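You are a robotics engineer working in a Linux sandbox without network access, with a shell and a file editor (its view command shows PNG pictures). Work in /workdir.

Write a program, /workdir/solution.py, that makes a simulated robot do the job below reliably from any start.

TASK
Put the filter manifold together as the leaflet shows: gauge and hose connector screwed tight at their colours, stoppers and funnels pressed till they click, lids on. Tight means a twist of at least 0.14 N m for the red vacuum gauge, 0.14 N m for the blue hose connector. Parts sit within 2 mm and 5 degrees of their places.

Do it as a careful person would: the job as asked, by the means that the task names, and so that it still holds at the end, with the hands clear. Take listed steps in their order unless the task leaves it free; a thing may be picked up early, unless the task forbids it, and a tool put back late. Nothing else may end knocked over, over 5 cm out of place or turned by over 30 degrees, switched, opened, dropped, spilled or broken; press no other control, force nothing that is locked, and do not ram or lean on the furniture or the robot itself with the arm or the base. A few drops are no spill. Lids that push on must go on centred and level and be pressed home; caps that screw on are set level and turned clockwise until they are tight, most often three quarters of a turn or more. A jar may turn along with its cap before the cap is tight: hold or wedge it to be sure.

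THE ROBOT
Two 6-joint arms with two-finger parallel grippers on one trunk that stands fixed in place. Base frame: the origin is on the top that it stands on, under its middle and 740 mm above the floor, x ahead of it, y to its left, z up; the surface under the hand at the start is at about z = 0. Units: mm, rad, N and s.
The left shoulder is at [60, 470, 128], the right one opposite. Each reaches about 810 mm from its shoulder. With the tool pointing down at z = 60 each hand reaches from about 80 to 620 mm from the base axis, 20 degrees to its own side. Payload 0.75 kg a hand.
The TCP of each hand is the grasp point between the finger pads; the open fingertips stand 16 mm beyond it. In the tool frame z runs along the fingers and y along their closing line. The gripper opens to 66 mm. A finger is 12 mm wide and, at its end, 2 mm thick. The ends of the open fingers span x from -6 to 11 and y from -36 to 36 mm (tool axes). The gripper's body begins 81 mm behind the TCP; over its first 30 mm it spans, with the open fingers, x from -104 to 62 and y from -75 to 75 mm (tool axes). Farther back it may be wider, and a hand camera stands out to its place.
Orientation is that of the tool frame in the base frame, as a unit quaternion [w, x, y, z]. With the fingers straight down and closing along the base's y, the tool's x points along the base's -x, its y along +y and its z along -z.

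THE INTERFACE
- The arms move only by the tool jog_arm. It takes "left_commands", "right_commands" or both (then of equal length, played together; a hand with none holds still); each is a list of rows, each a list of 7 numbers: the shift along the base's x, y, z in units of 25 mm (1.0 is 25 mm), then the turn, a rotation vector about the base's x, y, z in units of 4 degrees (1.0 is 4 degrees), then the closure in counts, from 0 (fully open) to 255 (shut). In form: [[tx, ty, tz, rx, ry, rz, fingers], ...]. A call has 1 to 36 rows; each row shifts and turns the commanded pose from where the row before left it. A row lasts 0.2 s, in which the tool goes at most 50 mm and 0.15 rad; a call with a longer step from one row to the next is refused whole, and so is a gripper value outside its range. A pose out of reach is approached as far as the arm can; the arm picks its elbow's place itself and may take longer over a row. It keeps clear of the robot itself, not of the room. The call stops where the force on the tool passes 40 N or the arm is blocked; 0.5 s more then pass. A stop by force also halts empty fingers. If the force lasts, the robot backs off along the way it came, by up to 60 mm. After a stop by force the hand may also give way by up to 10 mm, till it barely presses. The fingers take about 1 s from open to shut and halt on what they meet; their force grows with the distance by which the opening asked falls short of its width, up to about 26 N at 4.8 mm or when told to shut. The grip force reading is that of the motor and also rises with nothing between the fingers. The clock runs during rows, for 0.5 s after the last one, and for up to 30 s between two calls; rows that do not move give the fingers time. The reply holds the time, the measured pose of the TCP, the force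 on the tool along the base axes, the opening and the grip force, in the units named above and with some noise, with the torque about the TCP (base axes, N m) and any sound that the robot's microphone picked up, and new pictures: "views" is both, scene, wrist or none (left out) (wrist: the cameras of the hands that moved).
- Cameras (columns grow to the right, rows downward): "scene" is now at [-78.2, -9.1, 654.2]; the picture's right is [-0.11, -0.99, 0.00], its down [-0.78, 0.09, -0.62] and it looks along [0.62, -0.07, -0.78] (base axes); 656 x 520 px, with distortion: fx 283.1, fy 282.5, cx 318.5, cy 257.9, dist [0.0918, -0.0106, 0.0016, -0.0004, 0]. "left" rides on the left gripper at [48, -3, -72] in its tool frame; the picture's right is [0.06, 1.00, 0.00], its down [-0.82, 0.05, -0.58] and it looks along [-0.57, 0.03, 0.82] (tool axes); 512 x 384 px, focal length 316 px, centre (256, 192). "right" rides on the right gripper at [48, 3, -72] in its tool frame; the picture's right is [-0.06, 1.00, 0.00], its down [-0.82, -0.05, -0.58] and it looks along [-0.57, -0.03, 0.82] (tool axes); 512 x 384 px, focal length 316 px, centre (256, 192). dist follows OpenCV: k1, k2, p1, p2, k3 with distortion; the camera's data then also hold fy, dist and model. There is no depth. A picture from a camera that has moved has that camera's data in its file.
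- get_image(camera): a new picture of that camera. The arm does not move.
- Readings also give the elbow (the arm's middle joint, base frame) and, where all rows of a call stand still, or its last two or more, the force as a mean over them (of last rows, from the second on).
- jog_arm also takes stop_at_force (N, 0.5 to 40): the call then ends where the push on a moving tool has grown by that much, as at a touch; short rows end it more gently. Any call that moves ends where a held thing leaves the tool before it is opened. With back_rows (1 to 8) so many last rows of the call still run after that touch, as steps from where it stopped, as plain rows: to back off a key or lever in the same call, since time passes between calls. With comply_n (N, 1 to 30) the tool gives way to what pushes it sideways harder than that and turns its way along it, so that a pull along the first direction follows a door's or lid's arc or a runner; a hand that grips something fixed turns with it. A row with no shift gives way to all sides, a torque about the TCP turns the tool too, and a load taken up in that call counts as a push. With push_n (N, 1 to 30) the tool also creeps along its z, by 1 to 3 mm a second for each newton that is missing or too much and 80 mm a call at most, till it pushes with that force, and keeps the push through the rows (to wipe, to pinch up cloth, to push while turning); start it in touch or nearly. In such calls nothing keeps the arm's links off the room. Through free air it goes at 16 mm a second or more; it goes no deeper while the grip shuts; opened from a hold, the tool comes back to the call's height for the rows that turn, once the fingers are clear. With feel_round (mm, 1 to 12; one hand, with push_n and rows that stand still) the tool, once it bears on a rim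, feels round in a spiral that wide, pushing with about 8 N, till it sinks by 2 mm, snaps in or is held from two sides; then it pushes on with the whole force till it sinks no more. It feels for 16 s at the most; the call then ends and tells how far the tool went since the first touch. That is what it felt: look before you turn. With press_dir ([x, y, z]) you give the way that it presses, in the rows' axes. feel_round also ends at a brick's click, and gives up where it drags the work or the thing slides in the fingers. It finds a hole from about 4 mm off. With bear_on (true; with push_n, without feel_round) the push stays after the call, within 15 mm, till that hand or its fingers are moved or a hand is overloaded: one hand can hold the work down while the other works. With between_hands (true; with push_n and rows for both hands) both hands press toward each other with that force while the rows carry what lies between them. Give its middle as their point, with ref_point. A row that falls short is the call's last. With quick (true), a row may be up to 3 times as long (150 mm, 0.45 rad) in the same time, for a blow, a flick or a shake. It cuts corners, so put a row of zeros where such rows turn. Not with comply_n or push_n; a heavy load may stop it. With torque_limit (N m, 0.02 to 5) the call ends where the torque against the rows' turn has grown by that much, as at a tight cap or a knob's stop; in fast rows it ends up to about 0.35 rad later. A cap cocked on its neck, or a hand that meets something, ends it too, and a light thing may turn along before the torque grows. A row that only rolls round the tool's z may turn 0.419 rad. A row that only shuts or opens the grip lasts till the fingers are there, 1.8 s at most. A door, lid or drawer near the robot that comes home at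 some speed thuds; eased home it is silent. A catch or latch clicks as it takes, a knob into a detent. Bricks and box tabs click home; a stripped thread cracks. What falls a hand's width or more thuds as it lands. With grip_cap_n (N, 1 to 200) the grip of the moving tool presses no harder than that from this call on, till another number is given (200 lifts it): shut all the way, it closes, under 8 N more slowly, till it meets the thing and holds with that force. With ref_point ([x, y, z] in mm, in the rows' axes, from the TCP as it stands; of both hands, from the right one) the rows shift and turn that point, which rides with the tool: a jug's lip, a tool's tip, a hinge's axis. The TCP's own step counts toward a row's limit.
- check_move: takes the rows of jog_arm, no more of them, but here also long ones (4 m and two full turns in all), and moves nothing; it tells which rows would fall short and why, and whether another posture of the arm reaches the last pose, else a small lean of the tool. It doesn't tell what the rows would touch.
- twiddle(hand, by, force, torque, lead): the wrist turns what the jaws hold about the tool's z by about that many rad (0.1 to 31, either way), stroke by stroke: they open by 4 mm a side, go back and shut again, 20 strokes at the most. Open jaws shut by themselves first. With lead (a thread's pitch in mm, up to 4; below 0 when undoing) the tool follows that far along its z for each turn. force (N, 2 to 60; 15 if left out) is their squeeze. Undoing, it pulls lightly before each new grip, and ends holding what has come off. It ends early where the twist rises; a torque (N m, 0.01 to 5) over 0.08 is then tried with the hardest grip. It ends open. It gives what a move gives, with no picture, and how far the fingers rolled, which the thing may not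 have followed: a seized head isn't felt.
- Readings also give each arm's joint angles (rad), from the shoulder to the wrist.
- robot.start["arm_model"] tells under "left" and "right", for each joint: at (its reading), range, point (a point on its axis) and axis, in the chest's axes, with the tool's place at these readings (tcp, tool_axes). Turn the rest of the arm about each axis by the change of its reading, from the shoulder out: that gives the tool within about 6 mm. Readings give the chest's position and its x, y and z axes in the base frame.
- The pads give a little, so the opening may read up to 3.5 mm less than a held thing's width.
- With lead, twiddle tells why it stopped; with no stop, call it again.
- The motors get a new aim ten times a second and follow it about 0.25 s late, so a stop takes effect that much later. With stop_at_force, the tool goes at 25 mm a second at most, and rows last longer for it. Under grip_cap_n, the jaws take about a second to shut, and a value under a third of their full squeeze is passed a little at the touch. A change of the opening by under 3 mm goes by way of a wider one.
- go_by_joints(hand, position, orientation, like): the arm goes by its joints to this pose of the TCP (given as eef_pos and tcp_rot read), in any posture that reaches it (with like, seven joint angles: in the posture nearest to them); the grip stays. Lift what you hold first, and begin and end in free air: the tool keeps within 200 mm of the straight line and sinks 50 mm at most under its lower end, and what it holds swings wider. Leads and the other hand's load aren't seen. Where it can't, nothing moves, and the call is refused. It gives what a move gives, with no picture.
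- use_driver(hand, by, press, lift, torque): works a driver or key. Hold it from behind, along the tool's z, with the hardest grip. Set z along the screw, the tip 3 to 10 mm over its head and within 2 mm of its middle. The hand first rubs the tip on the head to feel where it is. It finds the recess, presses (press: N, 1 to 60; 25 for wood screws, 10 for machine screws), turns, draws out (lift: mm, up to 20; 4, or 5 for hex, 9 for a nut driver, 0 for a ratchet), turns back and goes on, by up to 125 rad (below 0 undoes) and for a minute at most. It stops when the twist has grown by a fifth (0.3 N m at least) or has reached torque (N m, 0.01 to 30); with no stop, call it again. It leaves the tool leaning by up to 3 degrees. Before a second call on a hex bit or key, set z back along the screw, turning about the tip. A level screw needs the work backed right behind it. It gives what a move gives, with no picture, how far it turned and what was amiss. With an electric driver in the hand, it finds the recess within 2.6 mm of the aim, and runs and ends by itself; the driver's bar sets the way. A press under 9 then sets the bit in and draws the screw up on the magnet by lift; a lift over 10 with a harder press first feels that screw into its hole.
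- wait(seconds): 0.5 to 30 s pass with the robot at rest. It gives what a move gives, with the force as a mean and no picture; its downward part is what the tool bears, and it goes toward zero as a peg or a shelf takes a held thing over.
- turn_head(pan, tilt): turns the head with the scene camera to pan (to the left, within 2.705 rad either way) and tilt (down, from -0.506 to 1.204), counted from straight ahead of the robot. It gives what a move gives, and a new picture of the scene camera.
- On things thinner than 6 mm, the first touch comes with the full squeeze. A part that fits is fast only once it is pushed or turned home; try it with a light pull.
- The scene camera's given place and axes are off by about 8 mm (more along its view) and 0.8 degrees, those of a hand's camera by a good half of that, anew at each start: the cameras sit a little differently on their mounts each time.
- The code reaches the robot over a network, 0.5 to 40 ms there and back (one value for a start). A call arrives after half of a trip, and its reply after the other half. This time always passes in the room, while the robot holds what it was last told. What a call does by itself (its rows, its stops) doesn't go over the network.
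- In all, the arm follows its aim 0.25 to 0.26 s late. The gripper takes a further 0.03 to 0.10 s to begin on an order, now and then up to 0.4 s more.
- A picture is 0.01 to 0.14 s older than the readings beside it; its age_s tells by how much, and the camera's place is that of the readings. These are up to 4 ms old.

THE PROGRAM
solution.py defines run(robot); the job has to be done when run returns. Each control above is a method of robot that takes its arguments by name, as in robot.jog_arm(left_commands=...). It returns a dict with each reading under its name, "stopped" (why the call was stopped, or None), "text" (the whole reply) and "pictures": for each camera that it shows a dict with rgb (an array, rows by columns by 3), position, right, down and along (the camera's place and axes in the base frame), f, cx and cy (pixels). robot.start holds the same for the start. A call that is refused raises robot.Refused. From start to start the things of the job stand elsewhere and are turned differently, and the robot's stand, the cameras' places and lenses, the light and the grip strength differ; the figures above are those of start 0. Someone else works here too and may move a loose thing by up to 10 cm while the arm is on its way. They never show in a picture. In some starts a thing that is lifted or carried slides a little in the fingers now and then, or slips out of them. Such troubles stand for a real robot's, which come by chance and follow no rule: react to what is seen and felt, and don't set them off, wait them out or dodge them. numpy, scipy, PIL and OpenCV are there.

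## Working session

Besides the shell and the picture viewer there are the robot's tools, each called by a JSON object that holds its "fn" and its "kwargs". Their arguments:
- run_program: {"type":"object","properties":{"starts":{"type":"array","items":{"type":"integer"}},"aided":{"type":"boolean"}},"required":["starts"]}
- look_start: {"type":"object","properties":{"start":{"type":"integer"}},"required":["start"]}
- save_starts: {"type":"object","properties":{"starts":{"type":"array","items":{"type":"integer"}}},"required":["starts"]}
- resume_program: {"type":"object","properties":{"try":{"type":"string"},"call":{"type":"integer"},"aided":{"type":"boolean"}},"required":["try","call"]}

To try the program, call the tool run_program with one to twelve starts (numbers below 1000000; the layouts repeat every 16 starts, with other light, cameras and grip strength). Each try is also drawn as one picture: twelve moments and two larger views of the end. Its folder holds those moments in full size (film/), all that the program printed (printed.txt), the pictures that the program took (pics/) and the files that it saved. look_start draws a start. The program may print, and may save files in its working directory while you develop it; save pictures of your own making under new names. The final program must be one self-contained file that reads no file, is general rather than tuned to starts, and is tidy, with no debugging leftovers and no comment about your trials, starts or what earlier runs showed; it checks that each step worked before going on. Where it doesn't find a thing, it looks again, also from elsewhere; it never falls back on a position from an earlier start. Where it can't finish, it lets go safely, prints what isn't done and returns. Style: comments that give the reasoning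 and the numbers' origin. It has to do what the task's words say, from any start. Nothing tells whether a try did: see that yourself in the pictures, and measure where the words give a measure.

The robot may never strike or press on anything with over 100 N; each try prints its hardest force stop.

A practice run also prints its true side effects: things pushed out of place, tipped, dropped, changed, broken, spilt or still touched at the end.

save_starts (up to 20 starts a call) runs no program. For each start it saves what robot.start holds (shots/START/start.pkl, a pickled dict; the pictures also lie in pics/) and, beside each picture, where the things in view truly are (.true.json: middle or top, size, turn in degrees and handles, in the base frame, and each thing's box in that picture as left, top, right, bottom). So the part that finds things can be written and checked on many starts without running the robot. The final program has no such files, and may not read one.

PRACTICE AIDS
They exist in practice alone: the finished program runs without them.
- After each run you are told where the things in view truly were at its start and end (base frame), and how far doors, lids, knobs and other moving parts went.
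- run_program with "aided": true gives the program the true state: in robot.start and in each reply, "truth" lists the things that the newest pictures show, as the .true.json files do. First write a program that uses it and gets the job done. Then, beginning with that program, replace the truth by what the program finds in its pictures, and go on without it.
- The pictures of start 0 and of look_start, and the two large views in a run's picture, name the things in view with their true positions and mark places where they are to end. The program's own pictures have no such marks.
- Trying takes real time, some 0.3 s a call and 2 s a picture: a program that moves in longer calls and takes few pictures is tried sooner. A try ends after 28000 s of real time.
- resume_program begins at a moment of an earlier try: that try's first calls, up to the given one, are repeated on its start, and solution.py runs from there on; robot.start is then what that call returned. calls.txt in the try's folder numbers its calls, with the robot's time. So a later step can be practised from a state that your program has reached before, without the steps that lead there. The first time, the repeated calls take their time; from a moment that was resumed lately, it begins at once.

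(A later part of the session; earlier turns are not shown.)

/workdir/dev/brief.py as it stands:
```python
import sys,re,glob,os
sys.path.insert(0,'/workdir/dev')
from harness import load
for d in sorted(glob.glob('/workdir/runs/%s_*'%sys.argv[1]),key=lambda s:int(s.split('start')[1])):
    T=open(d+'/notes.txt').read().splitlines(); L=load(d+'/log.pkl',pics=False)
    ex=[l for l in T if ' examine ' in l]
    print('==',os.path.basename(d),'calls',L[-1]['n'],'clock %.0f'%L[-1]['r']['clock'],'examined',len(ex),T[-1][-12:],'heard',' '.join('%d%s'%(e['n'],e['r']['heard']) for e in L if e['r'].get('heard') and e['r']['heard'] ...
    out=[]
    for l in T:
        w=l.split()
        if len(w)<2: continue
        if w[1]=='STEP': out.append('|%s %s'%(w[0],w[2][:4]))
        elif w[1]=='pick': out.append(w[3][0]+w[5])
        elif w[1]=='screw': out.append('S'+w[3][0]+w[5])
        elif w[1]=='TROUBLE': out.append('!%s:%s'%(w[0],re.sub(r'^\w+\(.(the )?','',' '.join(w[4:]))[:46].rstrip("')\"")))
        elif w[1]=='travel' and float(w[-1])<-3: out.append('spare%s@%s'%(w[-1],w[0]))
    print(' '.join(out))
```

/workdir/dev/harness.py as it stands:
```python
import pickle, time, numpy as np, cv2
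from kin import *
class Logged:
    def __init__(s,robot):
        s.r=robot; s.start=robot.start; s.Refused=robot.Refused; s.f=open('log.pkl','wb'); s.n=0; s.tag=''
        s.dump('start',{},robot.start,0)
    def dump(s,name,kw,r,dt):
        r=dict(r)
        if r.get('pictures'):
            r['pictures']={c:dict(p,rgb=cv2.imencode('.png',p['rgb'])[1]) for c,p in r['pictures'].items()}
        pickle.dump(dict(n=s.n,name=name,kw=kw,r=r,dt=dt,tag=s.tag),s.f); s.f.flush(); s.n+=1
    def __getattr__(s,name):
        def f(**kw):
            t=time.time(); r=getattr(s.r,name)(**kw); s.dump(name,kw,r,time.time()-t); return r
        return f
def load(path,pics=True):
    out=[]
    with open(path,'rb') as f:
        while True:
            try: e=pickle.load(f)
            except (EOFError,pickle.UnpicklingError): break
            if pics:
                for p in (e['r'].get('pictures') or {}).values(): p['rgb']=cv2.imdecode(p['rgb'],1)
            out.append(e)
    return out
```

{"fn": "run_program", "kwargs": {"starts": [112,113,114,115,116,117,118,119,120,121,122,123], "aided": true}}

```text
start 112: the program ran to its end; ended at 1476 s after 636 calls; force stops 0; side effects: none; picture: runs/022_start112/film.png
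truly, at the start (base frame, mm): steel manifold middle [336.0, -79.0, 38.0], turned -89.0 degrees; filter base middle [519.0, 387.0, 16.0], turned 92.0 degrees; glass frit middle [367.0, 323.0, 17.0], turned -90.0 degrees; funnel lid middle [367.0, -307.0, 19.0], turned -90.0 degrees; filter base middle [505.0, 199.0, 25.0], turned -52.0 degrees; glass frit middle [367.0, 235.0, 17.0], turned -90.0 degrees; funnel lid middle [406.0, -399.0, 19.0], turned 123.0 degrees; filter base middle [196.0, 26.0, 25.0], turned -180.0 degrees; glass frit middle [367.0, 147.0, 17.0], turned -90.0 degrees; funnel lid middle [367.0, -483.0, 19.0], turned -90.0 degrees; blue stopper middle [301.0, 378.0, 15.0], turned -84.0 degrees; filter funnel middle [465.0, -251.0, 43.0], turned 51.0 degrees; blue stopper middle [236.0, 238.0, 16.0], turned 36.0 degrees; filter funnel middle [613.0, -375.0, 39.0], turned -40.0 degrees; blue stopper middle [144.0, 130.0, 13.0], turned -47.0 degrees; filter funnel middle [647.0, -515.0, 39.0], turned -58.0 degrees
truly, at the end (base frame, mm): steel manifold middle [336.0, -79.0, 38.0], turned -89.0 degrees; filter base middle [335.0, 3.0, 85.0], turned 117.0 degrees; glass frit middle [335.0, 3.0, 111.0], turned -117.0 degrees; funnel lid middle [335.0, -80.0, 186.0], turned -164.0 degrees; filter base middle [336.0, -79.0, 85.0], turned -112.0 degrees; glass frit middle [336.0, -79.0, 111.0], turned -149.0 degrees; funnel lid middle [335.0, 4.0, 186.0], turned 127.0 degrees; filter base middle [337.0, -161.0, 85.0], turned 151.0 degrees; glass frit middle [337.0, -161.0, 111.0], turned 15.0 degrees; funnel lid middle [337.0, -162.0, 186.0], turned -27.0 degrees; blue stopper middle [336.0, -79.0, 74.0], turned 140.0 degrees; filter funnel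 middle [336.0, -79.0, 142.0], turned 81.0 degrees; blue stopper middle [335.0, 3.0, 74.0], turned 124.0 degrees; filter funnel middle [337.0, -161.0, 142.0], turned 125.0 degrees; blue stopper middle [337.0, -161.0, 74.0], turned -91.0 degrees; filter funnel middle [335.0, 3.0, 142.0], turned 4.0 degrees
The manifold is assembled.

start 113: the program ran to its end; ended at 1778 s after 765 calls; force stops 0; side effects: none; picture: runs/022_start113/film.png
truly, at the start (base frame, mm): steel manifold middle [303.0, -147.0, 38.0], turned -8.0 degrees; filter base middle [624.0, 207.0, 25.0], turned -164.0 degrees; glass frit middle [367.0, 323.0, 17.0], turned -90.0 degrees; funnel lid middle [367.0, -307.0, 19.0], turned -90.0 degrees; filter base middle [611.0, 327.0, 25.0], turned -101.0 degrees; glass frit middle [367.0, 235.0, 17.0], turned -90.0 degrees; funnel lid middle [367.0, -395.0, 19.0], turned -90.0 degrees; filter base middle [335.0, -1.0, 25.0], turned -24.0 degrees; glass frit middle [367.0, 147.0, 17.0], turned -90.0 degrees; funnel lid middle [355.0, -556.0, 16.0], turned 89.0 degrees; blue stopper middle [233.0, 253.0, 15.0], turned -165.0 degrees; filter funnel middle [455.0, -307.0, 45.0], turned -90.0 degrees; blue stopper middle [183.0, 166.0, 13.0], turned 134.0 degrees; filter funnel middle [517.0, -405.0, 42.0], turned 13.0 degrees; blue stopper middle [187.0, 68.0, 13.0], turned -61.0 degrees; filter funnel middle [628.0, -430.0, 39.0], turned -12.0 degrees
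truly, at the end (base frame, mm): steel manifold middle [303.0, -155.0, 38.0], turned -8.0 degrees; filter base middle [303.0, -156.0, 85.0], turned -165.0 degrees; glass frit middle [384.0, -167.0, 111.0], turned -173.0 degrees; funnel lid middle [221.0, -145.0, 186.0], turned -49.0 degrees; filter base middle [384.0, -166.0, 85.0], turned 164.0 degrees; glass frit middle [303.0, -156.0, 111.0], turned -8.0 degrees; funnel lid middle [303.0, -155.0, 186.0], turned -51.0 degrees; filter base middle [222.0, -144.0, 85.0], turned 53.0 degrees; glass frit middle [222.0, -145.0, 111.0], turned 5.0 degrees; funnel lid middle [384.0, -166.0, 186.0], turned 144.0 degrees; filter funnel middle [222.0, -144.0, 142.0], turned -49.0 degrees; blue stopper middle [303.0, -155.0, 74.0], turned 120.0 degrees; filter funnel middle [303.0, -156.0, 142.0], turned 64.0 degrees; blue stopper middle [384.0, -167.0, 74.0], turned -23.0 degrees; filter funnel middle [384.0, -166.0, 142.0], turned 28.0 degrees; red vacuum gauge middle [167.0, -137.0, 73.0], turned -10.0 degrees
Trying again: out of reach
Trying again: the funnel is not where it was
The manifold is assembled.

start 114: the program ran to its end; ended at 1926 s after 884 calls; force stops 0; side effects: none; picture: runs/022_start114/film.png
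truly, at the start (base frame, mm): steel manifold middle [267.0, -24.0, 38.0], turned 175.0 degrees; filter base middle [419.0, 336.0, 31.0], turned 29.0 degrees; glass frit middle [319.0, 373.0, 17.0], turned -92.0 degrees; funnel lid middle [317.0, -257.0, 19.0], turned -90.0 degrees; filter base middle [526.0, 252.0, 25.0], turned -171.0 degrees; glass frit middle [316.0, 286.0, 17.0], turned -92.0 degrees; funnel lid middle [317.0, -345.0, 19.0], turned -90.0 degrees; filter base middle [373.0, 96.0, 25.0], turned -98.0 degrees; glass frit middle [314.0, 198.0, 17.0], turned -92.0 degrees; funnel lid middle [320.0, -462.0, 19.0], turned -90.0 degrees; blue stopper middle [186.0, 383.0, 16.0], turned 25.0 degrees; filter funnel middle [386.0, -148.0, 39.0], turned -96.0 degrees; blue stopper middle [117.0, 254.0, 13.0], turned 101.0 degrees; filter funnel middle [458.0, -342.0, 43.0], turned -7.0 degrees; blue stopper middle [227.0, 222.0, 19.0], turned -15.0 degrees; filter funnel middle [405.0, -433.0, 45.0], turned -90.0 degrees
truly, at the end (base frame, mm): steel manifold middle [267.0, -24.0, 38.0], turned 174.0 degrees; filter base middle [185.0, -15.0, 85.0], turned -39.0 degrees; glass frit middle [266.0, -24.0, 111.0], turned -114.0 degrees; funnel lid middle [267.0, -24.0, 186.0], turned -67.0 degrees; filter base middle [348.0, -33.0, 85.0], turned 152.0 degrees; glass frit middle [185.0, -15.0, 111.0], turned -145.0 degrees; funnel lid middle [348.0, -33.0, 186.0], turned -52.0 degrees; filter base middle [267.0, -24.0, 85.0], turned -121.0 degrees; glass frit middle [348.0, -33.0, 111.0], turned -67.0 degrees; funnel lid middle [186.0, -16.0, 186.0], turned 50.0 degrees; filter funnel middle [185.0, -15.0, 142.0], turned -73.0 degrees; blue stopper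 middle [267.0, -24.0, 74.0], turned 129.0 degrees; filter funnel middle [348.0, -33.0, 142.0], turned 32.0 degrees; blue stopper middle [348.0, -33.0, 74.0], turned 23.0 degrees; filter funnel middle [267.0, -24.0, 142.0], turned 74.0 degrees; red vacuum gauge middle [403.0, -39.0, 73.0], turned 28.0 degrees
Trying again: the connector misses its seat
Trying again: the connector misses its seat
Trying again: the connector misses its seat
Trying again: no way to put the connector down
Trying again: the connector misses its seat
Trying again: the connector misses its seat
Trying again: no way to put the connector down
Trying again: the connector misses its seat
Trying again: the connector misses its seat
Trying again: out of reach
Trying again: out of reach
The manifold is assembled.

start 115: the program ran to its end; ended at 1571 s after 718 calls; force stops 0; side effects: none; picture: runs/022_start115/film.png
truly, at the start (base frame, mm): steel manifold middle [330.0, -80.0, 38.0], turned -90.0 degrees; filter base middle [446.0, 378.0, 25.0], turned -150.0 degrees; glass frit middle [367.0, 323.0, 17.0], turned -90.0 degrees; funnel lid middle [367.0, -307.0, 19.0], turned -90.0 degrees; filter base middle [577.0, 222.0, 25.0], turned -103.0 degrees; glass frit middle [367.0, 235.0, 17.0], turned -90.0 degrees; funnel lid middle [367.0, -395.0, 19.0], turned -90.0 degrees; filter base middle [239.0, 371.0, 25.0], turned 21.0 degrees; glass frit middle [367.0, 147.0, 17.0], turned -90.0 degrees; funnel lid middle [347.0, -487.0, 19.0], turned -5.0 degrees; blue stopper middle [313.0, 293.0, 19.0], turned 89.0 degrees; filter funnel middle [448.0, -187.0, 39.0], turned -116.0 degrees; blue stopper middle [282.0, 235.0, 19.0], turned -90.0 degrees; filter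 funnel middle [485.0, -396.0, 45.0], turned -5.0 degrees; blue stopper middle [147.0, 155.0, 13.0], turned 68.0 degrees; filter funnel middle [442.0, -519.0, 45.0], turned -123.0 degrees
truly, at the end (base frame, mm): steel manifold middle [329.0, -80.0, 38.0], turned -90.0 degrees; filter base middle [329.0, -163.0, 85.0], turned -87.0 degrees; glass frit middle [329.0, 1.0, 111.0], turned -148.0 degrees; funnel lid middle [329.0, 1.0, 186.0], turned -89.0 degrees; filter base middle [329.0, -80.0, 85.0], turned -145.0 degrees; glass frit middle [329.0, -80.0, 111.0], turned -81.0 degrees; funnel lid middle [329.0, -81.0, 186.0], turned -165.0 degrees; filter base middle [329.0, 2.0, 85.0], turned -8.0 degrees; glass frit middle [329.0, -163.0, 111.0], turned 30.0 degrees; funnel lid middle [328.0, -163.0, 186.0], turned 40.0 degrees; blue stopper middle [329.0, 2.0, 74.0], turned 76.0 degrees; filter funnel middle [329.0, -80.0, 142.0], turned -100.0 degrees; blue stopper middle [329.0, -80.0, 74.0], turned -59.0 degrees; filter funnel middle [329.0, 2.0, 142.0], turned 58.0 degrees; blue stopper middle [329.0, -162.0, 74.0], turned 37.0 degrees; filter funnel middle [329.0, -163.0, 142.0], turned -65.0 degrees
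The manifold is assembled.

start 116: the program ran to its end; ended at 1506 s after 651 calls; force stops 0; side effects: none; picture: runs/022_start116/film.png
truly, at the start (base frame, mm): steel manifold middle [329.0, -116.0, 38.0], turned 24.0 degrees; filter base middle [465.0, 386.0, 25.0], turned -176.0 degrees; glass frit middle [367.0, 323.0, 17.0], turned -90.0 degrees; funnel lid middle [367.0, -307.0, 19.0], turned -90.0 degrees; filter base middle [595.0, 244.0, 25.0], turned -88.0 degrees; glass frit middle [367.0, 235.0, 17.0], turned -90.0 degrees; funnel lid middle [367.0, -395.0, 19.0], turned -90.0 degrees; filter base middle [348.0, 58.0, 25.0], turned 56.0 degrees; glass frit middle [367.0, 147.0, 17.0], turned -90.0 degrees; funnel lid middle [389.0, -479.0, 19.0], turned -96.0 degrees; blue stopper middle [202.0, 351.0, 13.0], turned 149.0 degrees; filter funnel middle [455.0, -307.0, 45.0], turned -90.0 degrees; blue stopper middle [292.0, 206.0, 19.0], turned -104.0 degrees; filter funnel middle [517.0, -399.0, 43.0], turned -118.0 degrees; blue stopper middle [167.0, 100.0, 13.0], turned -131.0 degrees; filter funnel middle [497.0, -529.0, 42.0], turned -91.0 degrees
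truly, at the end (base frame, mm): steel manifold middle [330.0, -117.0, 38.0], turned 25.0 degrees; filter base middle [404.0, -83.0, 85.0], turned -110.0 degrees; glass frit middle [404.0, -83.0, 111.0], turned -22.0 degrees; funnel lid middle [254.0, -151.0, 186.0], turned -66.0 degrees; filter base middle [330.0, -118.0, 85.0], turned -109.0 degrees; glass frit middle [329.0, -118.0, 111.0], turned -6.0 degrees; funnel lid middle [330.0, -118.0, 186.0], turned -48.0 degrees; funnel lid middle [405.0, -84.0, 186.0], turned -41.0 degrees; blue stopper middle [404.0, -83.0, 74.0], turned -118.0 degrees; filter funnel middle [255.0, -152.0, 142.0], turned -48.0 degrees; blue stopper middle [330.0, -117.0, 74.0], turned -18.0 degrees; filter funnel middle [404.0, -83.0, 142.0], turned -64.0 degrees; filter funnel middle [330.0, -118.0, 142.0], turned -23.0 degrees; red vacuum gauge middle [205.0, -175.0, 73.0], turned 162.0 degrees; blue hose connector middle [454.0, -60.0, 77.0], turned 97.0 degrees; blue coupling middle [250.0, -635.0, 14.0], turned -126.0 degrees
The manifold is assembled.

start 117: the program ran to its end; ended at 1647 s after 724 calls; force stops 0; side effects: none; picture: runs/022_start117/film.png
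truly, at the start (base frame, mm): steel manifold middle [277.0, -27.0, 38.0], turned -87.0 degrees; filter base middle [580.0, 339.0, 25.0], turned -10.0 degrees; glass frit middle [317.0, 373.0, 17.0], turned -90.0 degrees; funnel lid middle [317.0, -257.0, 19.0], turned -90.0 degrees; filter base middle [118.0, 285.0, 25.0], turned 75.0 degrees; glass frit middle [310.0, 286.0, 17.0], turned -90.0 degrees; funnel lid middle [297.0, -354.0, 19.0], turned -91.0 degrees; filter base middle [369.0, 282.0, 22.0], turned 90.0 degrees; glass frit middle [317.0, 197.0, 17.0], turned -90.0 degrees; funnel lid middle [317.0, -433.0, 19.0], turned -90.0 degrees; blue stopper middle [206.0, 398.0, 19.0], turned -95.0 degrees; filter funnel middle [403.0, -230.0, 45.0], turned 10.0 degrees; blue stopper middle [258.0, 263.0, 19.0], turned 2.0 degrees; filter funnel middle [405.0, -345.0, 45.0], turned -90.0 degrees; blue stopper middle [96.0, 145.0, 13.0], turned -46.0 degrees; red vacuum gauge middle [231.0, -236.0, 27.0], turned -67.0 degrees
truly, at the end (base frame, mm): steel manifold middle [276.0, -27.0, 38.0], turned -87.0 degrees; funnel lid middle [272.0, 55.0, 186.0], turned -121.0 degrees; funnel lid middle [276.0, -27.0, 186.0], turned -62.0 degrees; funnel lid middle [280.0, -109.0, 186.0], turned -42.0 degrees; filter funnel middle [272.0, 55.0, 142.0], turned 28.0 degrees; blue stopper middle [276.0, -27.0, 74.0], turned -8.0 degrees; filter funnel middle [276.0, -27.0, 142.0], turned -149.0 degrees; blue stopper middle [280.0, -109.0, 74.0], turned -72.0 degrees; filter funnel middle [280.0, -109.0, 142.0], turned -100.0 degrees; red vacuum gauge middle [269.0, 110.0, 73.0], turned -132.0 degrees; blue hose connector middle [283.0, -164.0, 77.0], turned 82.0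 degrees; yellow hose middle [380.0, -632.0, 10.0]; yellow coupling middle [200.0, -632.0, 14.0], turned -126.0 degrees; red hose middle [380.0, 572.0, 10.0]; blue hose middle [380.0, -585.0, 10.0]; blue coupling middle [200.0, -585.0, 14.0], turned -126.0 degrees
Trying again: the connector is not where it was
The manifold is assembled.

start 118: the program ran to its end; ended at 1738 s after 786 calls; force stops 0; side effects: none; picture: runs/022_start118/film.png
truly, at the start (base frame, mm): steel manifold middle [336.0, -68.0, 38.0], turned -173.0 degrees; filter base middle [196.0, 293.0, 25.0], turned -111.0 degrees; glass frit middle [375.0, 373.0, 17.0], turned -88.0 degrees; funnel lid middle [367.0, -257.0, 19.0], turned -90.0 degrees; filter base middle [493.0, 335.0, 31.0], turned 102.0 degrees; glass frit middle [378.0, 285.0, 17.0], turned -88.0 degrees; funnel lid middle [367.0, -345.0, 19.0], turned -90.0 degrees; filter base middle [500.0, 416.0, 31.0], turned -114.0 degrees; glass frit middle [381.0, 198.0, 17.0], turned -88.0 degrees; funnel lid middle [388.0, -474.0, 19.0], turned 18.0 degrees; blue stopper middle [270.0, 342.0, 19.0], turned 123.0 degrees; filter funnel middle [624.0, -304.0, 39.0], turned 116.0 degrees; blue stopper middle [272.0, 209.0, 19.0], turned 17.0 degrees; filter funnel middle [455.0, -345.0, 45.0], turned -90.0 degrees; blue stopper middle [181.0, 78.0, 13.0], turned -144.0 degrees; filter funnel middle [631.0, -412.0, 39.0], turned -54.0 degrees
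truly, at the end (base frame, mm): steel manifold middle [330.0, -88.0, 38.0], turned -180.0 degrees; glass frit middle [412.0, -88.0, 111.0], turned 121.0 degrees; funnel lid middle [330.0, -89.0, 186.0], turned -47.0 degrees; funnel lid middle [413.0, -87.0, 186.0], turned -59.0 degrees; filter base middle [412.0, -88.0, 85.0], turned 84.0 degrees; funnel lid middle [247.0, -89.0, 186.0], turned 78.0 degrees; filter funnel middle [412.0, -88.0, 142.0], turned 73.0 degrees; filter funnel middle [247.0, -89.0, 142.0], turned -66.0 degrees; filter funnel middle [330.0, -89.0, 142.0], turned -42.0 degrees; red vacuum gauge middle [467.0, -88.0, 73.0], turned -177.0 degrees; blue hose connector middle [193.0, -89.0, 77.0], turned 144.0 degrees; yellow coupling middle [250.0, -632.0, 14.0], turned -126.0 degrees; blue coupling middle [250.0, -585.0, 14.0], turned -126.0 degrees; red coupling middle [250.0, 572.0, 14.0], turned 51.0 degrees; red coupling middle [250.0, -538.0, 14.0], turned -126.0 degrees; yellow coupling middle [250.0, 525.0, 14.0], turned 51.0 degrees
Trying again: the fingers missed the gauge
Trying again: the funnel is not where it was
The manifold is assembled.

start 119: the program ran to its end; ended at 1579 s after 712 calls; force stops 0; side effects: none; picture: runs/022_start119/film.png
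truly, at the start (base frame, mm): steel manifold middle [336.0, -61.0, 38.0], turned 18.0 degrees; filter base middle [620.0, 267.0, 25.0], turned -43.0 degrees; glass frit middle [367.0, 373.0, 17.0], turned -90.0 degrees; funnel lid middle [367.0, -257.0, 19.0], turned -90.0 degrees; filter base middle [465.0, 412.0, 31.0], turned -127.0 degrees; glass frit middle [367.0, 285.0, 17.0], turned -90.0 degrees; funnel lid middle [367.0, -345.0, 19.0], turned -90.0 degrees; filter base middle [292.0, 370.0, 31.0], turned 78.0 degrees; glass frit middle [367.0, 197.0, 17.0], turned -90.0 degrees; funnel lid middle [367.0, -433.0, 19.0], turned -90.0 degrees; blue stopper middle [198.0, 404.0, 13.0], turned 99.0 degrees; filter funnel middle [449.0, -217.0, 45.0], turned 8.0 degrees; blue stopper middle [166.0, 274.0, 13.0], turned 143.0 degrees; filter funnel middle [512.0, -345.0, 43.0], turned 126.0 degrees; blue stopper middle [258.0, 222.0, 19.0], turned -56.0 degrees; filter funnel middle [475.0, -474.0, 43.0], turned -92.0 degrees
truly, at the end (base frame, mm): steel manifold middle [336.0, -85.0, 38.0], turned 9.0 degrees; glass frit middle [416.0, -72.0, 111.0], turned -22.0 degrees; funnel lid middle [417.0, -72.0, 186.0], turned -50.0 degrees; filter base middle [336.0, -86.0, 85.0], turned -59.0 degrees; glass frit middle [336.0, -85.0, 111.0], turned 89.0 degrees; funnel lid middle [336.0, -85.0, 186.0], turned 25.0 degrees; filter base middle [417.0, -72.0, 85.0], turned 143.0 degrees; funnel lid middle [255.0, -99.0, 186.0], turned -35.0 degrees; filter funnel middle [255.0, -99.0, 142.0], turned 51.0 degrees; blue stopper middle [336.0, -85.0, 74.0], turned -166.0 degrees; filter funnel middle [336.0, -86.0, 142.0], turned 160.0 degrees; filter funnel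 middle [417.0, -72.0, 142.0], turned -6.0 degrees; red vacuum gauge middle [201.0, -108.0, 73.0], turned 103.0 degrees; blue hose connector middle [471.0, -63.0, 77.0], turned 133.0 degrees; yellow coupling middle [250.0, -632.0, 14.0], turned -126.0 degrees; red coupling middle [250.0, 572.0, 14.0], turned 51.0 degrees
The manifold is assembled.

start 120: the program ran to its end; ended at 1746 s after 781 calls; force stops 0; side effects: none; picture: runs/022_start120/film.png
truly, at the start (base frame, mm): steel manifold middle [330.0, -30.0, 38.0], turned -90.0 degrees; filter base middle [429.0, 406.0, 31.0], turned -179.0 degrees; glass frit middle [367.0, 373.0, 17.0], turned -90.0 degrees; funnel lid middle [367.0, -257.0, 19.0], turned -90.0 degrees; filter base middle [441.0, -82.0, 25.0], turned 15.0 degrees; glass frit middle [367.0, 285.0, 17.0], turned -90.0 degrees; funnel lid middle [367.0, -345.0, 19.0], turned -90.0 degrees; filter base middle [443.0, 234.0, 31.0], turned -171.0 degrees; glass frit middle [367.0, 197.0, 17.0], turned -90.0 degrees; funnel lid middle [367.0, -433.0, 19.0], turned -90.0 degrees; blue stopper middle [232.0, 346.0, 15.0], turned -83.0 degrees; filter funnel middle [465.0, -189.0, 42.0], turned -41.0 degrees; blue stopper middle [250.0, 261.0, 19.0], turned 118.0 degrees; filter funnel middle [591.0, -343.0, 39.0], turned 152.0 degrees; blue stopper middle [194.0, 93.0, 13.0], turned -138.0 degrees; filter funnel middle [486.0, -483.0, 42.0], turned 82.0 degrees
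truly, at the end (base frame, mm): steel manifold middle [329.0, -30.0, 38.0], turned -90.0 degrees; funnel lid middle [328.0, -113.0, 186.0], turned -76.0 degrees; funnel lid middle [328.0, 53.0, 186.0], turned 56.0 degrees; funnel lid middle [328.0, -31.0, 186.0], turned -32.0 degrees; blue stopper middle [329.0, 52.0, 74.0], turned -81.0 degrees; filter funnel middle [328.0, -30.0, 142.0], turned -21.0 degrees; blue stopper middle [329.0, -30.0, 74.0], turned 96.0 degrees; filter funnel middle [328.0, 52.0, 142.0], turned -151.0 degrees; blue stopper middle [329.0, -112.0, 74.0], turned -154.0 degrees; filter funnel middle [329.0, -112.0, 142.0], turned 153.0 degrees; red vacuum gauge middle [329.0, 107.0, 73.0], turned 92.0 degrees; blue hose connector middle [329.0, -167.0, 77.0], turned -134.0 degrees; yellow coupling middle [250.0, -632.0, 14.0], turned -126.0 degrees; blue coupling middle [250.0, -585.0, 14.0], turned -126.0 degrees; red coupling middle [250.0, 572.0, 14.0], turned 51.0 degrees; red coupling middle [250.0, -538.0, 14.0], turned -126.0 degrees
Trying again: stopped in row 8 (right hand): the held thing left the tool; the commanded pose is now the measured one
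Trying again: the fingers missed the gauge
Trying again: the stopper is not where it was
The manifold is assembled.

start 121: the program ran to its end; ended at 1498 s after 685 calls; force stops 0; side effects: none; picture: runs/022_start121/film.png
truly, at the start (base frame, mm): steel manifold middle [340.0, -172.0, 38.0], turned 3.0 degrees; filter base middle [460.0, 39.0, 25.0], turned 165.0 degrees; glass frit middle [367.0, 323.0, 17.0], turned -90.0 degrees; funnel lid middle [367.0, -307.0, 19.0], turned -90.0 degrees; filter base middle [482.0, 293.0, 31.0], turned 39.0 degrees; glass frit middle [367.0, 235.0, 17.0], turned -90.0 degrees; funnel lid middle [367.0, -395.0, 19.0], turned -90.0 degrees; filter base middle [374.0, -39.0, 25.0], turned 45.0 degrees; glass frit middle [367.0, 147.0, 17.0], turned -90.0 degrees; funnel lid middle [367.0, -483.0, 19.0], turned -90.0 degrees; blue stopper middle [176.0, 332.0, 13.0], turned 35.0 degrees; filter funnel middle [455.0, -307.0, 45.0], turned -90.0 degrees; blue stopper middle [259.0, 175.0, 19.0], turned 6.0 degrees; filter funnel middle [560.0, -454.0, 39.0], turned -145.0 degrees; blue stopper middle [149.0, 70.0, 13.0], turned 67.0 degrees; filter funnel middle [466.0, -523.0, 45.0], turned -104.0 degrees
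truly, at the end (base frame, mm): steel manifold middle [340.0, -174.0, 38.0], turned 3.0 degrees; filter base middle [340.0, -174.0, 85.0], turned -177.0 degrees; glass frit middle [340.0, -175.0, 111.0], turned -132.0 degrees; funnel lid middle [340.0, -175.0, 186.0], turned -71.0 degrees; glass frit middle [422.0, -170.0, 111.0], turned 166.0 degrees; funnel lid middle [257.0, -179.0, 186.0], turned -58.0 degrees; funnel lid middle [422.0, -170.0, 186.0], turned -116.0 degrees; blue stopper middle [258.0, -178.0, 74.0], turned -150.0 degrees; filter funnel middle [258.0, -178.0, 142.0], turned -59.0 degrees; blue stopper middle [340.0, -174.0, 74.0], turned -147.0 degrees; filter funnel middle [340.0, -174.0, 142.0], turned -98.0 degrees; blue stopper middle [421.0, -170.0, 74.0], turned 21.0 degrees; filter funnel middle [422.0, -170.0, 142.0], turned -60.0 degrees; red vacuum gauge middle [203.0, -181.0, 73.0], turned 147.0 degrees; blue coupling middle [250.0, -635.0, 14.0], turned -126.0 degrees; red coupling middle [250.0, -588.0, 14.0], turned -126.0 degrees
Trying again: the frit is not where it was
The manifold is assembled.

start 122: the program ran to its end; ended at 1544 s after 698 calls; force stops 0; side effects: none; picture: runs/022_start122/film.png
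truly, at the start (base frame, mm): steel manifold middle [330.0, -80.0, 38.0], turned -90.0 degrees; filter base middle [606.0, 224.0, 25.0], turned 157.0 degrees; glass frit middle [367.0, 323.0, 17.0], turned -90.0 degrees; funnel lid middle [367.0, -307.0, 19.0], turned -90.0 degrees; filter base middle [459.0, 21.0, 25.0], turned 152.0 degrees; glass frit middle [367.0, 235.0, 17.0], turned -90.0 degrees; funnel lid middle [367.0, -395.0, 19.0], turned -90.0 degrees; filter base middle [132.0, 271.0, 25.0], turned 127.0 degrees; glass frit middle [367.0, 147.0, 17.0], turned -90.0 degrees; funnel lid middle [367.0, -483.0, 19.0], turned -90.0 degrees; blue stopper middle [258.0, 287.0, 19.0], turned 0.0 degrees; filter funnel middle [470.0, -241.0, 42.0], turned 88.0 degrees; blue stopper middle [252.0, 193.0, 19.0], turned -22.0 degrees; filter funnel middle [455.0, -395.0, 45.0], turned -90.0 degrees; blue stopper middle [170.0, 147.0, 13.0], turned 12.0 degrees; filter funnel middle [620.0, -417.0, 39.0], turned 75.0 degrees
truly, at the end (base frame, mm): steel manifold middle [328.0, -80.0, 38.0], turned -90.0 degrees; funnel lid middle [328.0, 3.0, 186.0], turned -18.0 degrees; funnel lid middle [328.0, -162.0, 186.0], turned -47.0 degrees; funnel lid middle [329.0, -80.0, 186.0], turned 31.0 degrees; blue stopper middle [328.0, 2.0, 74.0], turned -13.0 degrees; filter funnel middle [328.0, 3.0, 142.0], turned 103.0 degrees; blue stopper middle [328.0, -80.0, 74.0], turned 5.0 degrees; filter funnel middle [328.0, -80.0, 142.0], turned -43.0 degrees; blue stopper middle [329.0, -162.0, 74.0], turned -21.0 degrees; filter funnel middle [329.0, -162.0, 142.0], turned 121.0 degrees; red vacuum gauge middle [327.0, 57.0, 73.0], turned 127.0 degrees; blue hose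 connector middle [329.0, -217.0, 77.0], turned 37.0 degrees; blue coupling middle [250.0, -635.0, 14.0], turned -126.0 degrees; red coupling middle [250.0, -588.0, 14.0], turned -126.0 degrees; yellow coupling middle [250.0, -682.0, 14.0], turned -126.0 degrees; red coupling middle [250.0, 522.0, 14.0], turned 51.0 degrees
Trying again: the stopper is not where it was
The manifold is assembled.

start 123: the program ran to its end; ended at 1501 s after 634 calls; force stops 0; side effects: none; picture: runs/022_start123/film.png
truly, at the start (base frame, mm): steel manifold middle [284.0, -82.0, 38.0], turned -91.0 degrees; filter base middle [424.0, 304.0, 31.0], turned 5.0 degrees; glass frit middle [317.0, 323.0, 17.0], turned -90.0 degrees; funnel lid middle [317.0, -307.0, 19.0], turned -90.0 degrees; filter base middle [511.0, 260.0, 25.0], turned -67.0 degrees; glass frit middle [317.0, 235.0, 17.0], turned -90.0 degrees; funnel lid middle [317.0, -395.0, 19.0], turned -90.0 degrees; filter base middle [395.0, 51.0, 25.0], turned 75.0 degrees; glass frit middle [317.0, 147.0, 17.0], turned -90.0 degrees; funnel lid middle [311.0, -519.0, 19.0], turned -152.0 degrees; blue stopper middle [258.0, 338.0, 19.0], turned 56.0 degrees; filter funnel middle [417.0, -253.0, 44.0], turned 141.0 degrees; blue stopper middle [227.0, 274.0, 19.0], turned -136.0 degrees; filter funnel middle [405.0, -395.0, 45.0], turned -90.0 degrees; blue stopper middle [201.0, 149.0, 19.0], turned -17.0 degrees; filter funnel middle [406.0, -498.0, 45.0], turned 144.0 degrees
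truly, at the end (base frame, mm): steel manifold middle [282.0, -82.0, 38.0], turned -91.0 degrees; filter base middle [283.0, 0.0, 85.0], turned -131.0 degrees; glass frit middle [283.0, 0.0, 111.0], turned -135.0 degrees; funnel lid middle [283.0, 1.0, 186.0], turned -75.0 degrees; filter base middle [282.0, -82.0, 85.0], turned -110.0 degrees; glass frit middle [281.0, -163.0, 111.0], turned 147.0 degrees; funnel lid middle [282.0, -164.0, 186.0], turned -48.0 degrees; filter base middle [281.0, -164.0, 85.0], turned 70.0 degrees; glass frit middle [282.0, -82.0, 111.0], turned -136.0 degrees; funnel lid middle [282.0, -83.0, 186.0], turned -78.0 degrees; blue stopper middle [283.0, 0.0, 74.0], turned 24.0 degrees; filter funnel middle [281.0, -164.0, 142.0], turned 157.0 degrees; blue stopper middle [282.0, -82.0, 74.0], turned 179.0 degrees; filter funnel middle [283.0, 0.0, 142.0], turned -28.0 degrees; blue stopper middle [281.0, -164.0, 74.0], turned -18.0 degrees; filter funnel middle [282.0, -82.0, 142.0], turned -155.0 degrees
The manifold is assembled.
```

```bash
cd /workdir && python dev/brief.py 022 | cut -c1-900; python dev/t_off.py 022 | tail -16
```

```text
== 022_start112 calls 636 clock 1476 examined 20  END cpu 130 heard 
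|21 gaug r20 Sl0 |137 conn r0 Sr0 |214 stop r20 |239 stop l20 |270 stop l10 |295 base r0 |323 base l30 |359 base l50 |394 frit l40 |419 frit l20 |443 frit l10 |465 funn r20 spare-4@474 |494 funn r0 |519 funn r-10 |544 lid r20 |577 lid r0 |605 lid r0 |632 lid |633 lid |634 lid
== 022_start113 calls 765 clock 1778 examined 24  END cpu 177 heard 
|21 gaug r0 Sr0 |152 conn r-80 !159:out of reach r-100 r50 Sr0 |298 stop r0 |326 stop r20 |351 stop l-30 |382 base r0 |409 base l40 |444 base l10 r0 |507 frit l30 |531 frit l0 r0 |575 frit l40 |600 funn r0 |624 funn r0 |649 funn r10 !650:funnel is not where it was r0 |683 lid r0 |707 lid r0 |734 lid r0 |761 lid |762 lid |763 lid
== 022_start114 calls 884 clock 1926 examined 26  END cpu 172 heard 
|21 gaug r10 Sr0 |141 conn r60 !161:connector misses its seat !174:connector misses its seat !198:connector misses its seat !204:no way to put the connector down !223:connector misses its seat !249:connector misses its seat !255:no way to put the connector down !279:connector misses its seat !302:connector misses its seat l0 spare-12@337 spare-9@357 Sr7 spare-8@460 |461 stop l20 |485 stop l10 |517 stop l-20 !521:out of reach l-20 !533:out of reach l-20 |565 base l0 |592 base l10 |619 base l20 |653 frit l0 |672 frit l20 |693 frit l10 |714 funn r0 |743 funn r0 |768 funn r10 |796 lid r0 |821 lid r10 |850 lid r10 |880 lid |881 lid |882 lid
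== 022_start115 calls 718 clock 1572 examined 17  END cpu 137 heard 488pop 566pop
|21 gaug r20 Sl0 |153 conn r90 r-40 Sr0 |284 stop r20 |309 stop l20 |343 stop l10 |371 base l40 |405 base l20 |436 base l10 |462 frit l40 |496 frit l20 |519 frit l10 |538 funn r20 |573 funn r0 |597 funn r0 |625 lid r20 |656 lid r0 |687 lid r0 |714 lid |715 lid |716 lid
== 022_start116 calls 651 clock 1506 examined 17  END cpu 119 heard 
|21 gaug r0 Sr0 |147 conn r10 Sr0 |228 stop r10 |253 stop l30 |282 stop l30 |308 base r10 |335 base l30 |365 base l30 |402 frit l30 |427 frit l30 |458 frit l30 |482 funn r0 |506 funn r10 |535 funn r0 |560 lid r10 |589 lid r0 |619 lid r0 |647 lid |648 lid |649 lid
== 022_start117 calls 724 clock 1647 examined 21  END cpu 151 heard 
|21 gaug r20 Sl0 |157 conn r0 !159:connector is not where it was r-90 r-40 Sr0 |300 stop r20 |328 stop l10 |359 stop l0 |383 base l30 |425 base l10 |452 base l-10 |480 frit l30 |502 frit l10 |525 frit l0 |544 funn r20 |576 funn r0 |603 funn r0 |627 lid r20 |664 lid r10 |694 lid r0 |719 lid |720 lid |722 lid
== 022_start118 calls 786 clock 1738 examined 19  END cpu 138 heard 551pop
|21 gaug r20 Sr7 !196:fingers missed the gauge Sr0 |239 conn r-50 Sr0 |335 stop r10 |364 stop l20 |389 stop l20 |420 base l20 |452 base l40 |491 base l30 |530 frit l20 |556 frit l30 |582 frit l30 |611 funn r0 !612:funnel is not where it was r0 |642 funn r10 |670 funn r-10 |697 lid r0 |724 lid r10 |755 lid r0 |782 lid |783 lid |784 lid
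== 022_start119 calls 712 clock 1579 examined 18  END cpu 123 heard 
|21 gaug r-30 Sr0 |141 conn r20 Sr11 |267 stop l30 |295 stop l20 |329 stop l-20 |357 base l20 |393 base l30 |432 base l30 |466 frit l20 |490 frit l-30 |514 frit l30 |541 funn r0 |563 funn r0 |587 funn r10 |615 lid r20 |644 lid r0 |674 lid r0 |708 lid |709 lid |710 lid
== 022_start120 calls 781 clock 1746 examined 21  END cpu 147 heard 
|21 gaug r30 !71:stopped in row 8 (right hand): the held thing  r-60 Sl0 !125:fingers missed the gauge l180 r30 Sl0 |228 conn r0 Sr0 r0 |314 stop r10 !315:stopper is not where it was r10 |352 stop l10 |381 stop l0 |411 base r0 |442 base l20 |476 base l0 |501 frit l30 |527 frit l10 |549 frit l0 |572 funn r20 |605 funn r10 |632 funn r0 |657 lid r30 |693 lid r10 |723 lid r0 |750 lid |751 lid l10 |779 lid
== 022_start121 calls 685 clock 1498 examined 19  END cpu 126 heard 
|20 gaug r0 Sr0 |135 conn r0 Sr0 |214 stop r0 |240 stop r30 |266 stop l-40 |300 base r0 |327 base r30 |353 base l0 r0 |407 frit r30 |428 frit l0 r0 |472 frit l0 r0 !495:frit is not where it was r0 |525 funn r0 |549 funn r0 |576 funn r0 |604 lid r0 |627 lid r0 |656 lid r0 |681 lid |682 lid |683 lid
== 022_start122 calls 698 clock 1544 examined 19  END cpu 131 heard 246pop
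|21 gaug r20 Sl0 |136 conn r-50 Sr0 |223 stop r20 r0 |261 stop l20 |286 stop l10 !288:stopper is not where it was l10 |330 base r20 |358 base l30 |388 base l10 |415 frit l40 |442 frit l20 |464 frit l10 |486 funn r20 |520 funn r0 |546 funn r10 |568 lid r20 l20 |622 lid r0 |664 lid r0 |694 lid |695 lid |696 lid
== 022_start123 calls 634 clock 1501 examined 19  END cpu 117 heard 
|21 gaug r10 Sl0 |154 conn r0 Sr0 |226 stop r20 |251 stop l20 |278 stop l0 |305 base r20 |329 base l20 |366 base l0 |393 frit l40 |416 frit l20 |438 frit l0 |458 funn r10 |491 funn r0 |514 funn r0 |538 lid r10 |570 lid r0 |606 lid r0 |630 lid |631 lid |632 lid
022_start112 [-1. -1.] t0 [0. 1.] t0 [ 0. -1.] t0 cam 0.6,0.5,0.1 -0.1,0.4,-0.7 -1.5,-0.,0.5
022_start113 [-1. -1.] t0 [0. 0.] t0 [0. 1.] t0 cam 0.7,0.6,-0.2 0.,0.4,-0.1 -0.1,-0.4,0.1
022_start114 [0. 0.] t0 [0. 0.] t0 [ 1. -1.] t0 cam 0.2,-0.3,0.6 0.5,-0.1,0.8 -1.1,0.3,0.
022_start115 [ 0. -1.] t0 [ 0. -1.] t0 [-1. -1.] t0 cam -0.2,0.1,-0. -0.2,0.2,-0.1 0.5,0.5,0.2
022_start116 [-1.  1.] t0 [ 0. -1.] t0 [ 1. -1.] t0 cam 0.9,-0.,-0.2 0.5,-0.1,-0.2 0.3,0.9,-0.1
022_start117 [0. 0.] t0 [0. 0.] t0 [0. 0.] t0 cam 0.,0.3,-0.2 0.7,-0.1,-0.2 0.2,0.5,-0.1
022_start118 [ 0. -1.] t0 [1. 1.] t0 [-1.  0.] t0 cam -0.3,-0.6,0.6 -1.,0.4,-0.4 -0.1,-0.5,-0.4
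022_start119 [0. 0.] t0 [0. 0.] t0 [0. 0.] t0 cam 0.2,0.2,0.5 0.1,0.7,-0.3 0.5,-0.2,-0.1
022_start120 [-1. -1.] t0 [-1.  1.] t0 [-1. -1.] t0 cam 0.3,1.7,-0.4 -1.,0.6,-0.9 1.3,0.4,-0.9
022_start121 [ 0. -1.] t0 [-1. -1.] t0 [1. 0.] t0 cam 0.5,0.1,0.4 0.6,0.2,-0.4 -0.1,-0.,-0.3
022_start122 [0. 1.] t0 [-1.  0.] t0 [1. 0.] t0 cam -0.1,-0.6,-0.2 -0.,1.1,0. -0.6,0.8,-0.2
022_start123 [0. 1.] t0 [1. 0.] t0 [ 0. -1.] t0 cam 0.5,0.6,0.6 0.3,0.5,-0.5 -0.9,0.2,-0.2
filter base 36 rms/axis 0.39 max [1. 1. 1. 1. 1. 1.]
glass frit 36 rms/axis 0.51 max [1.  1.  1.  1.4 1.4 1.4]
filter funnel 36 rms/axis 0.39 max [1. 1. 1. 1. 1. 1.]
funnel lid 36 rms/axis 0.73 max [1.4 1.4 1.4 1.4 1.4 1.4]
```

```bash
cd /workdir && awk '/STEP connector/{f=1} /STEP stopper/{f=0} f' runs/022_start114/notes.txt | grep -v "travel\|TRY" | cut -c1-170 | awk '/lower/{l=$0; c++; next} {if(l){print l " (x" c ")"; l=""; c=0} print}' | head -90
```

```text
141 STEP connector 138.3 clock 557.8
141 plan direct 11.7 ('right', array([ 127., -345.,   14.]), 60)
143 plan by [  60. -135.    0.] 11.2 + 3.0 ('right', 60)
143 plan by [ 135. -180.    0.] 11.3 + 3.0 ('right', 60)
143 plan by [ 210. -105.    0.] 11.7 + 3.0 ('right', 60)
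143 plan by [150. 120.   0.] 11.0 + 3.0 ('right', 60)
143 plan by [225.  60.   0.] inf + 3.0 None
143 plan by [ 60. 120.   0.] 11.0 + 3.0 ('right', 60)
143 pick connector right tilt 60
144   part connector q 0.68 n 93 colour 1.00 [-0.1 -0.2 -0.   0.5 -0.7  0.1] at [ 127.3 -345.6   13.7]
145   part connector q 0.63 n 116 colour 1.00 [-0.1  0.2  0.   2.8  1.9 -0.1] at [ 127.3 -345.3   13.7]
148   closed in [-0.7  1.3  0.6  0.3  0.1  0.4] [ 0.3 -1.7  1.4]
150   gripped 24.3
151   load ['0.67', '0.72'] mid [5.7 0.  8.2] slid [ 1.1  0.  -2.2] axis [-50.9   0.1 -26.3] w 24.3
152   load ['0.66', '0.73'] mid [6.1 0.  7.6] slid [ 0.4  0.  -0.6] axis [-51.4  -0.  -25.4] w 24.3
152   manifold q 0.81 n 173 [ 0.1 -0.3 -0.3  0.   0.1 -0.1] [263.4 -27. ]
153   load ['0.66', '0.72'] mid [6.1 0.1 7.6] slid [-0.  0.  0.] axis [-51.3   0.  -25.5] w 24.3
153   manifold q 0.75 n 288 [ 0.2 -0.3 -0.2  0.   0.1 -0.1] [263.6 -27. ]
160     lower [-0.4  0.2  8.8  0.2 -0.2  2.8] [-2.1 -6.  11.9] [] (x8)
161     ease [-0.6 -0.6  8.3  0.1 -0.2  2.7] [ -2.7 -11.1   8.3] []
161 TROUBLE connector 138.3 Trouble('the connector misses its seat')
166   load ['0.66', '0.70'] mid [ 6.4 -0.3  7.7] slid [ 0.3 -0.4  0.1] axis [-52.2  -1.  -23.5] w 24.3
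166   manifold q 0.81 n 118 [ 0.1 -0.  -0.1  0.  -0.  -0. ] [264.  -27.3]
167   load ['0.63', '0.68'] mid [ 6.7 -0.5  6.9] slid [ 0.3 -0.2 -0.8] axis [-51.7  -1.6 -24.6] w 24.3
167   manifold q 0.72 n 234 [ 0.2  0.1  0.   0.  -0.1  0. ] [264.  -27.3]
173     lower [ 0.3 -0.1  9.1 -0.2 -0.3  0.9] [-1.8 -1.2 10.3] [] (x7)
174     ease [ 0.3  0.2  9.2  0.1 -0.2  1.1] [-2.1 -1.6  8.8] []
174 TROUBLE connector 138.3 Trouble('the connector misses its seat')
180   load ['0.68', '0.70'] mid [6.4 0.1 7.5] slid [-0.3  0.5  0.6] axis [-51.6  -0.1 -25. ] w 24.3
180   manifold None None [264.  -27.3]
181   manifold None None [264.  -27.3]
182   manifold None None [264.  -27.3]
183   manifold None None [264.  -27.3]
184   manifold None None [264.  -27.3]
186 find manifold (0.6516056560859259, array([264.8, -26.1,  -0.9]))
187   manifold q 0.73 n 134 [ 0.6  0.2  0.5  0.  -0.1  0. ] [264.4 -25.3]
188   manifold q 0.83 n 217 [ 0.4 -0.3 -0.5 -0.  -0.  -0. ] [264.6 -25.6]
189   load ['0.67', '0.72'] mid [6.6 0.  7.3] slid [ 0.2 -0.1 -0.2] axis [-51.6   0.  -24.9] w 24.3
190   load ['0.64', '0.69'] mid [ 6.7 -0.1  7.2] slid [ 0.  -0.1 -0.1] axis [-51.7   0.2 -24.8] w 24.3
190   manifold q 0.70 n 112 [ 0.6 -0.7 -0.4 -0.  -0.  -0.1] [265.  -26.5]
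197     lower [-0.1  1.   9.9  0.3 -0.3  0.3] [ 2.2  3.5 13. ] [] (x8)
198     ease [-0.2  0.9 10.   0.2 -0.2  0.1] [4.1 3.9 6.2] []
198 TROUBLE connector 138.3 Trouble('the connector misses its seat')
204 TROUBLE connector 138.3 Trouble('no way to put the connector down')
209   load ['0.71', '0.70'] mid [ 6.7 -0.1  7.3] slid [-0.  -0.1  0.1] axis [-51.6   0.4 -24.9] w 24.3
209   manifold q 0.80 n 33 [-0.5 -0.7 -2.4 -0.2  0.3 -0. ] [268.2 -23. ]
210   load ['0.65', '0.59'] mid [ 6.4 -0.2  7.5] slid [-0.2 -0.1  0.2] axis [-51.5   0.4 -25.1] w 24.3
210   manifold q 0.78 n 137 [-0.6  0.7  0.8  0.4 -0.1  0.1] [267.  -25.4]
222     lower [ 0.1  0.9  9.5  0.3 -0.5  5.1] [-0.8 -4.1 11.7] [] (x13)
223     ease [ 0.3  1.1  9.8  0.3 -0.3  4.9] [-1.5 -6.2  7.6] []
223 TROUBLE connector 138.3 Trouble('the connector misses its seat')
228   load ['0.69', '0.70'] mid [6.4 0.1 7.6] slid [-0.1  0.3  0. ] axis [-51.6  -0.1 -24.8] w 24.3
228   manifold None None [267.  -25.4]
229   manifold None None [267.  -25.4]
230   manifold None None [267.  -25.4]
231   manifold None None [267.  -25.4]
232   manifold None None [267.  -25.4]
235 find manifold (0.6547030305279629, array([264.8, -26.3,  -0.4]))
236   manifold q 0.70 n 135 [ 0.4  0.1  0.7  0.  -0.1  0. ] [264.6 -25.5]
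237   manifold q 0.85 n 218 [ 0.4 -0.2 -0.4 -0.  -0.  -0. ] [264.7 -25.6]
238   load ['0.66', '0.65'] mid [9.4 0.  8.9] slid [ 3.  -0.1  1.3] axis [-51.8  -0.  -24.6] w 24.3
239   load ['0.63', '0.61'] mid [10.9  0.3  7.1] slid [ 1.5  0.3 -1.8] axis [-52.6  -0.4 -22.8] w 24.3
239   manifold q 0.90 n 53 [ 0.  -0.4 -0.1 -0.1 -0.1 -0. ] [264.6 -25.9]
248     lower [ 0.1  0.9  9.7  0.2  0.1 -0.1] [-0.8 -0.2 15.2] [] (x10)
249     ease [-0.   0.9  9.9  0.1  0.1 -0.1] [-0.1 -3.1  6.4] []
249 TROUBLE connector 138.3 Trouble('the connector misses its seat')
255 TROUBLE connector 138.3 Trouble('no way to put the connector down')
260   load ['0.64', '0.71'] mid [ 9.5 -0.1  8.7] slid [-1.4 -0.4  1.6] axis [-51.8   0.2 -24.6] w 24.3
260   manifold None None [264.6 -25.9]
261   manifold None None [264.6 -25.9]
262   manifold None None [264.6 -25.9]
263   manifold None None [264.6 -25.9]
264   manifold None None [264.6 -25.9]
266 find manifold (0.6549143823300723, array([264.9, -26.3,  -0.5]))
267   manifold q 0.70 n 137 [ 0.2 -0.   0.4 -0.  -0.   0. ] [264.4 -25.5]
268   manifold q 0.85 n 214 [ 0.6 -0.2 -0.6 -0.  -0.1 -0.1] [264.5 -25.6]
269   load ['0.60', '0.66'] mid [ 9.5 -0.1  8.9] slid [-0.1  0.   0.2] axis [-51.7   0.1 -24.7] w 24.3
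270   load ['0.65', '0.68'] mid [ 9.3 -0.1  9.2] slid [-0.2  0.   0.3] axis [-51.6   0.1 -25. ] w 24.3
270   manifold q 0.71 n 119 [ 1.1 -0.3  0.1  0.2 -0.1 -0.1] [265.  -26.4]
278     lower [-0.1  1.  10.2  0.3 -0.  -0.6] [-1.5 -2.  13.3] [] (x9)
279     ease [ 0.4  1.8 10.3  0.5 -0.1 -0.9] [1.4 0.2 5.9] []
279 TROUBLE connector 138.3 Trouble('the connector misses its seat')
284   load ['0.64', '0.66'] mid [12.3 -0.2 10.5] slid [ 3.  -0.1  1.3] axis [-51.6   0.1 -24.8] w 24.3
284   manifold None None [265.  -26.4]
285   manifold None None [265.  -26.4]
286   manifold None None [265.  -26.4]
287   manifold None None [265.  -26.4]
288   manifold None None [265.  -26.4]
291 find manifold (0.6537412697751748, array([264.7, -26.3,  -0.5]))
292   manifold q 0.71 n 128 [ 0.5  0.1  0.9  0.  -0.1  0. ] [264.  -26.4]
```

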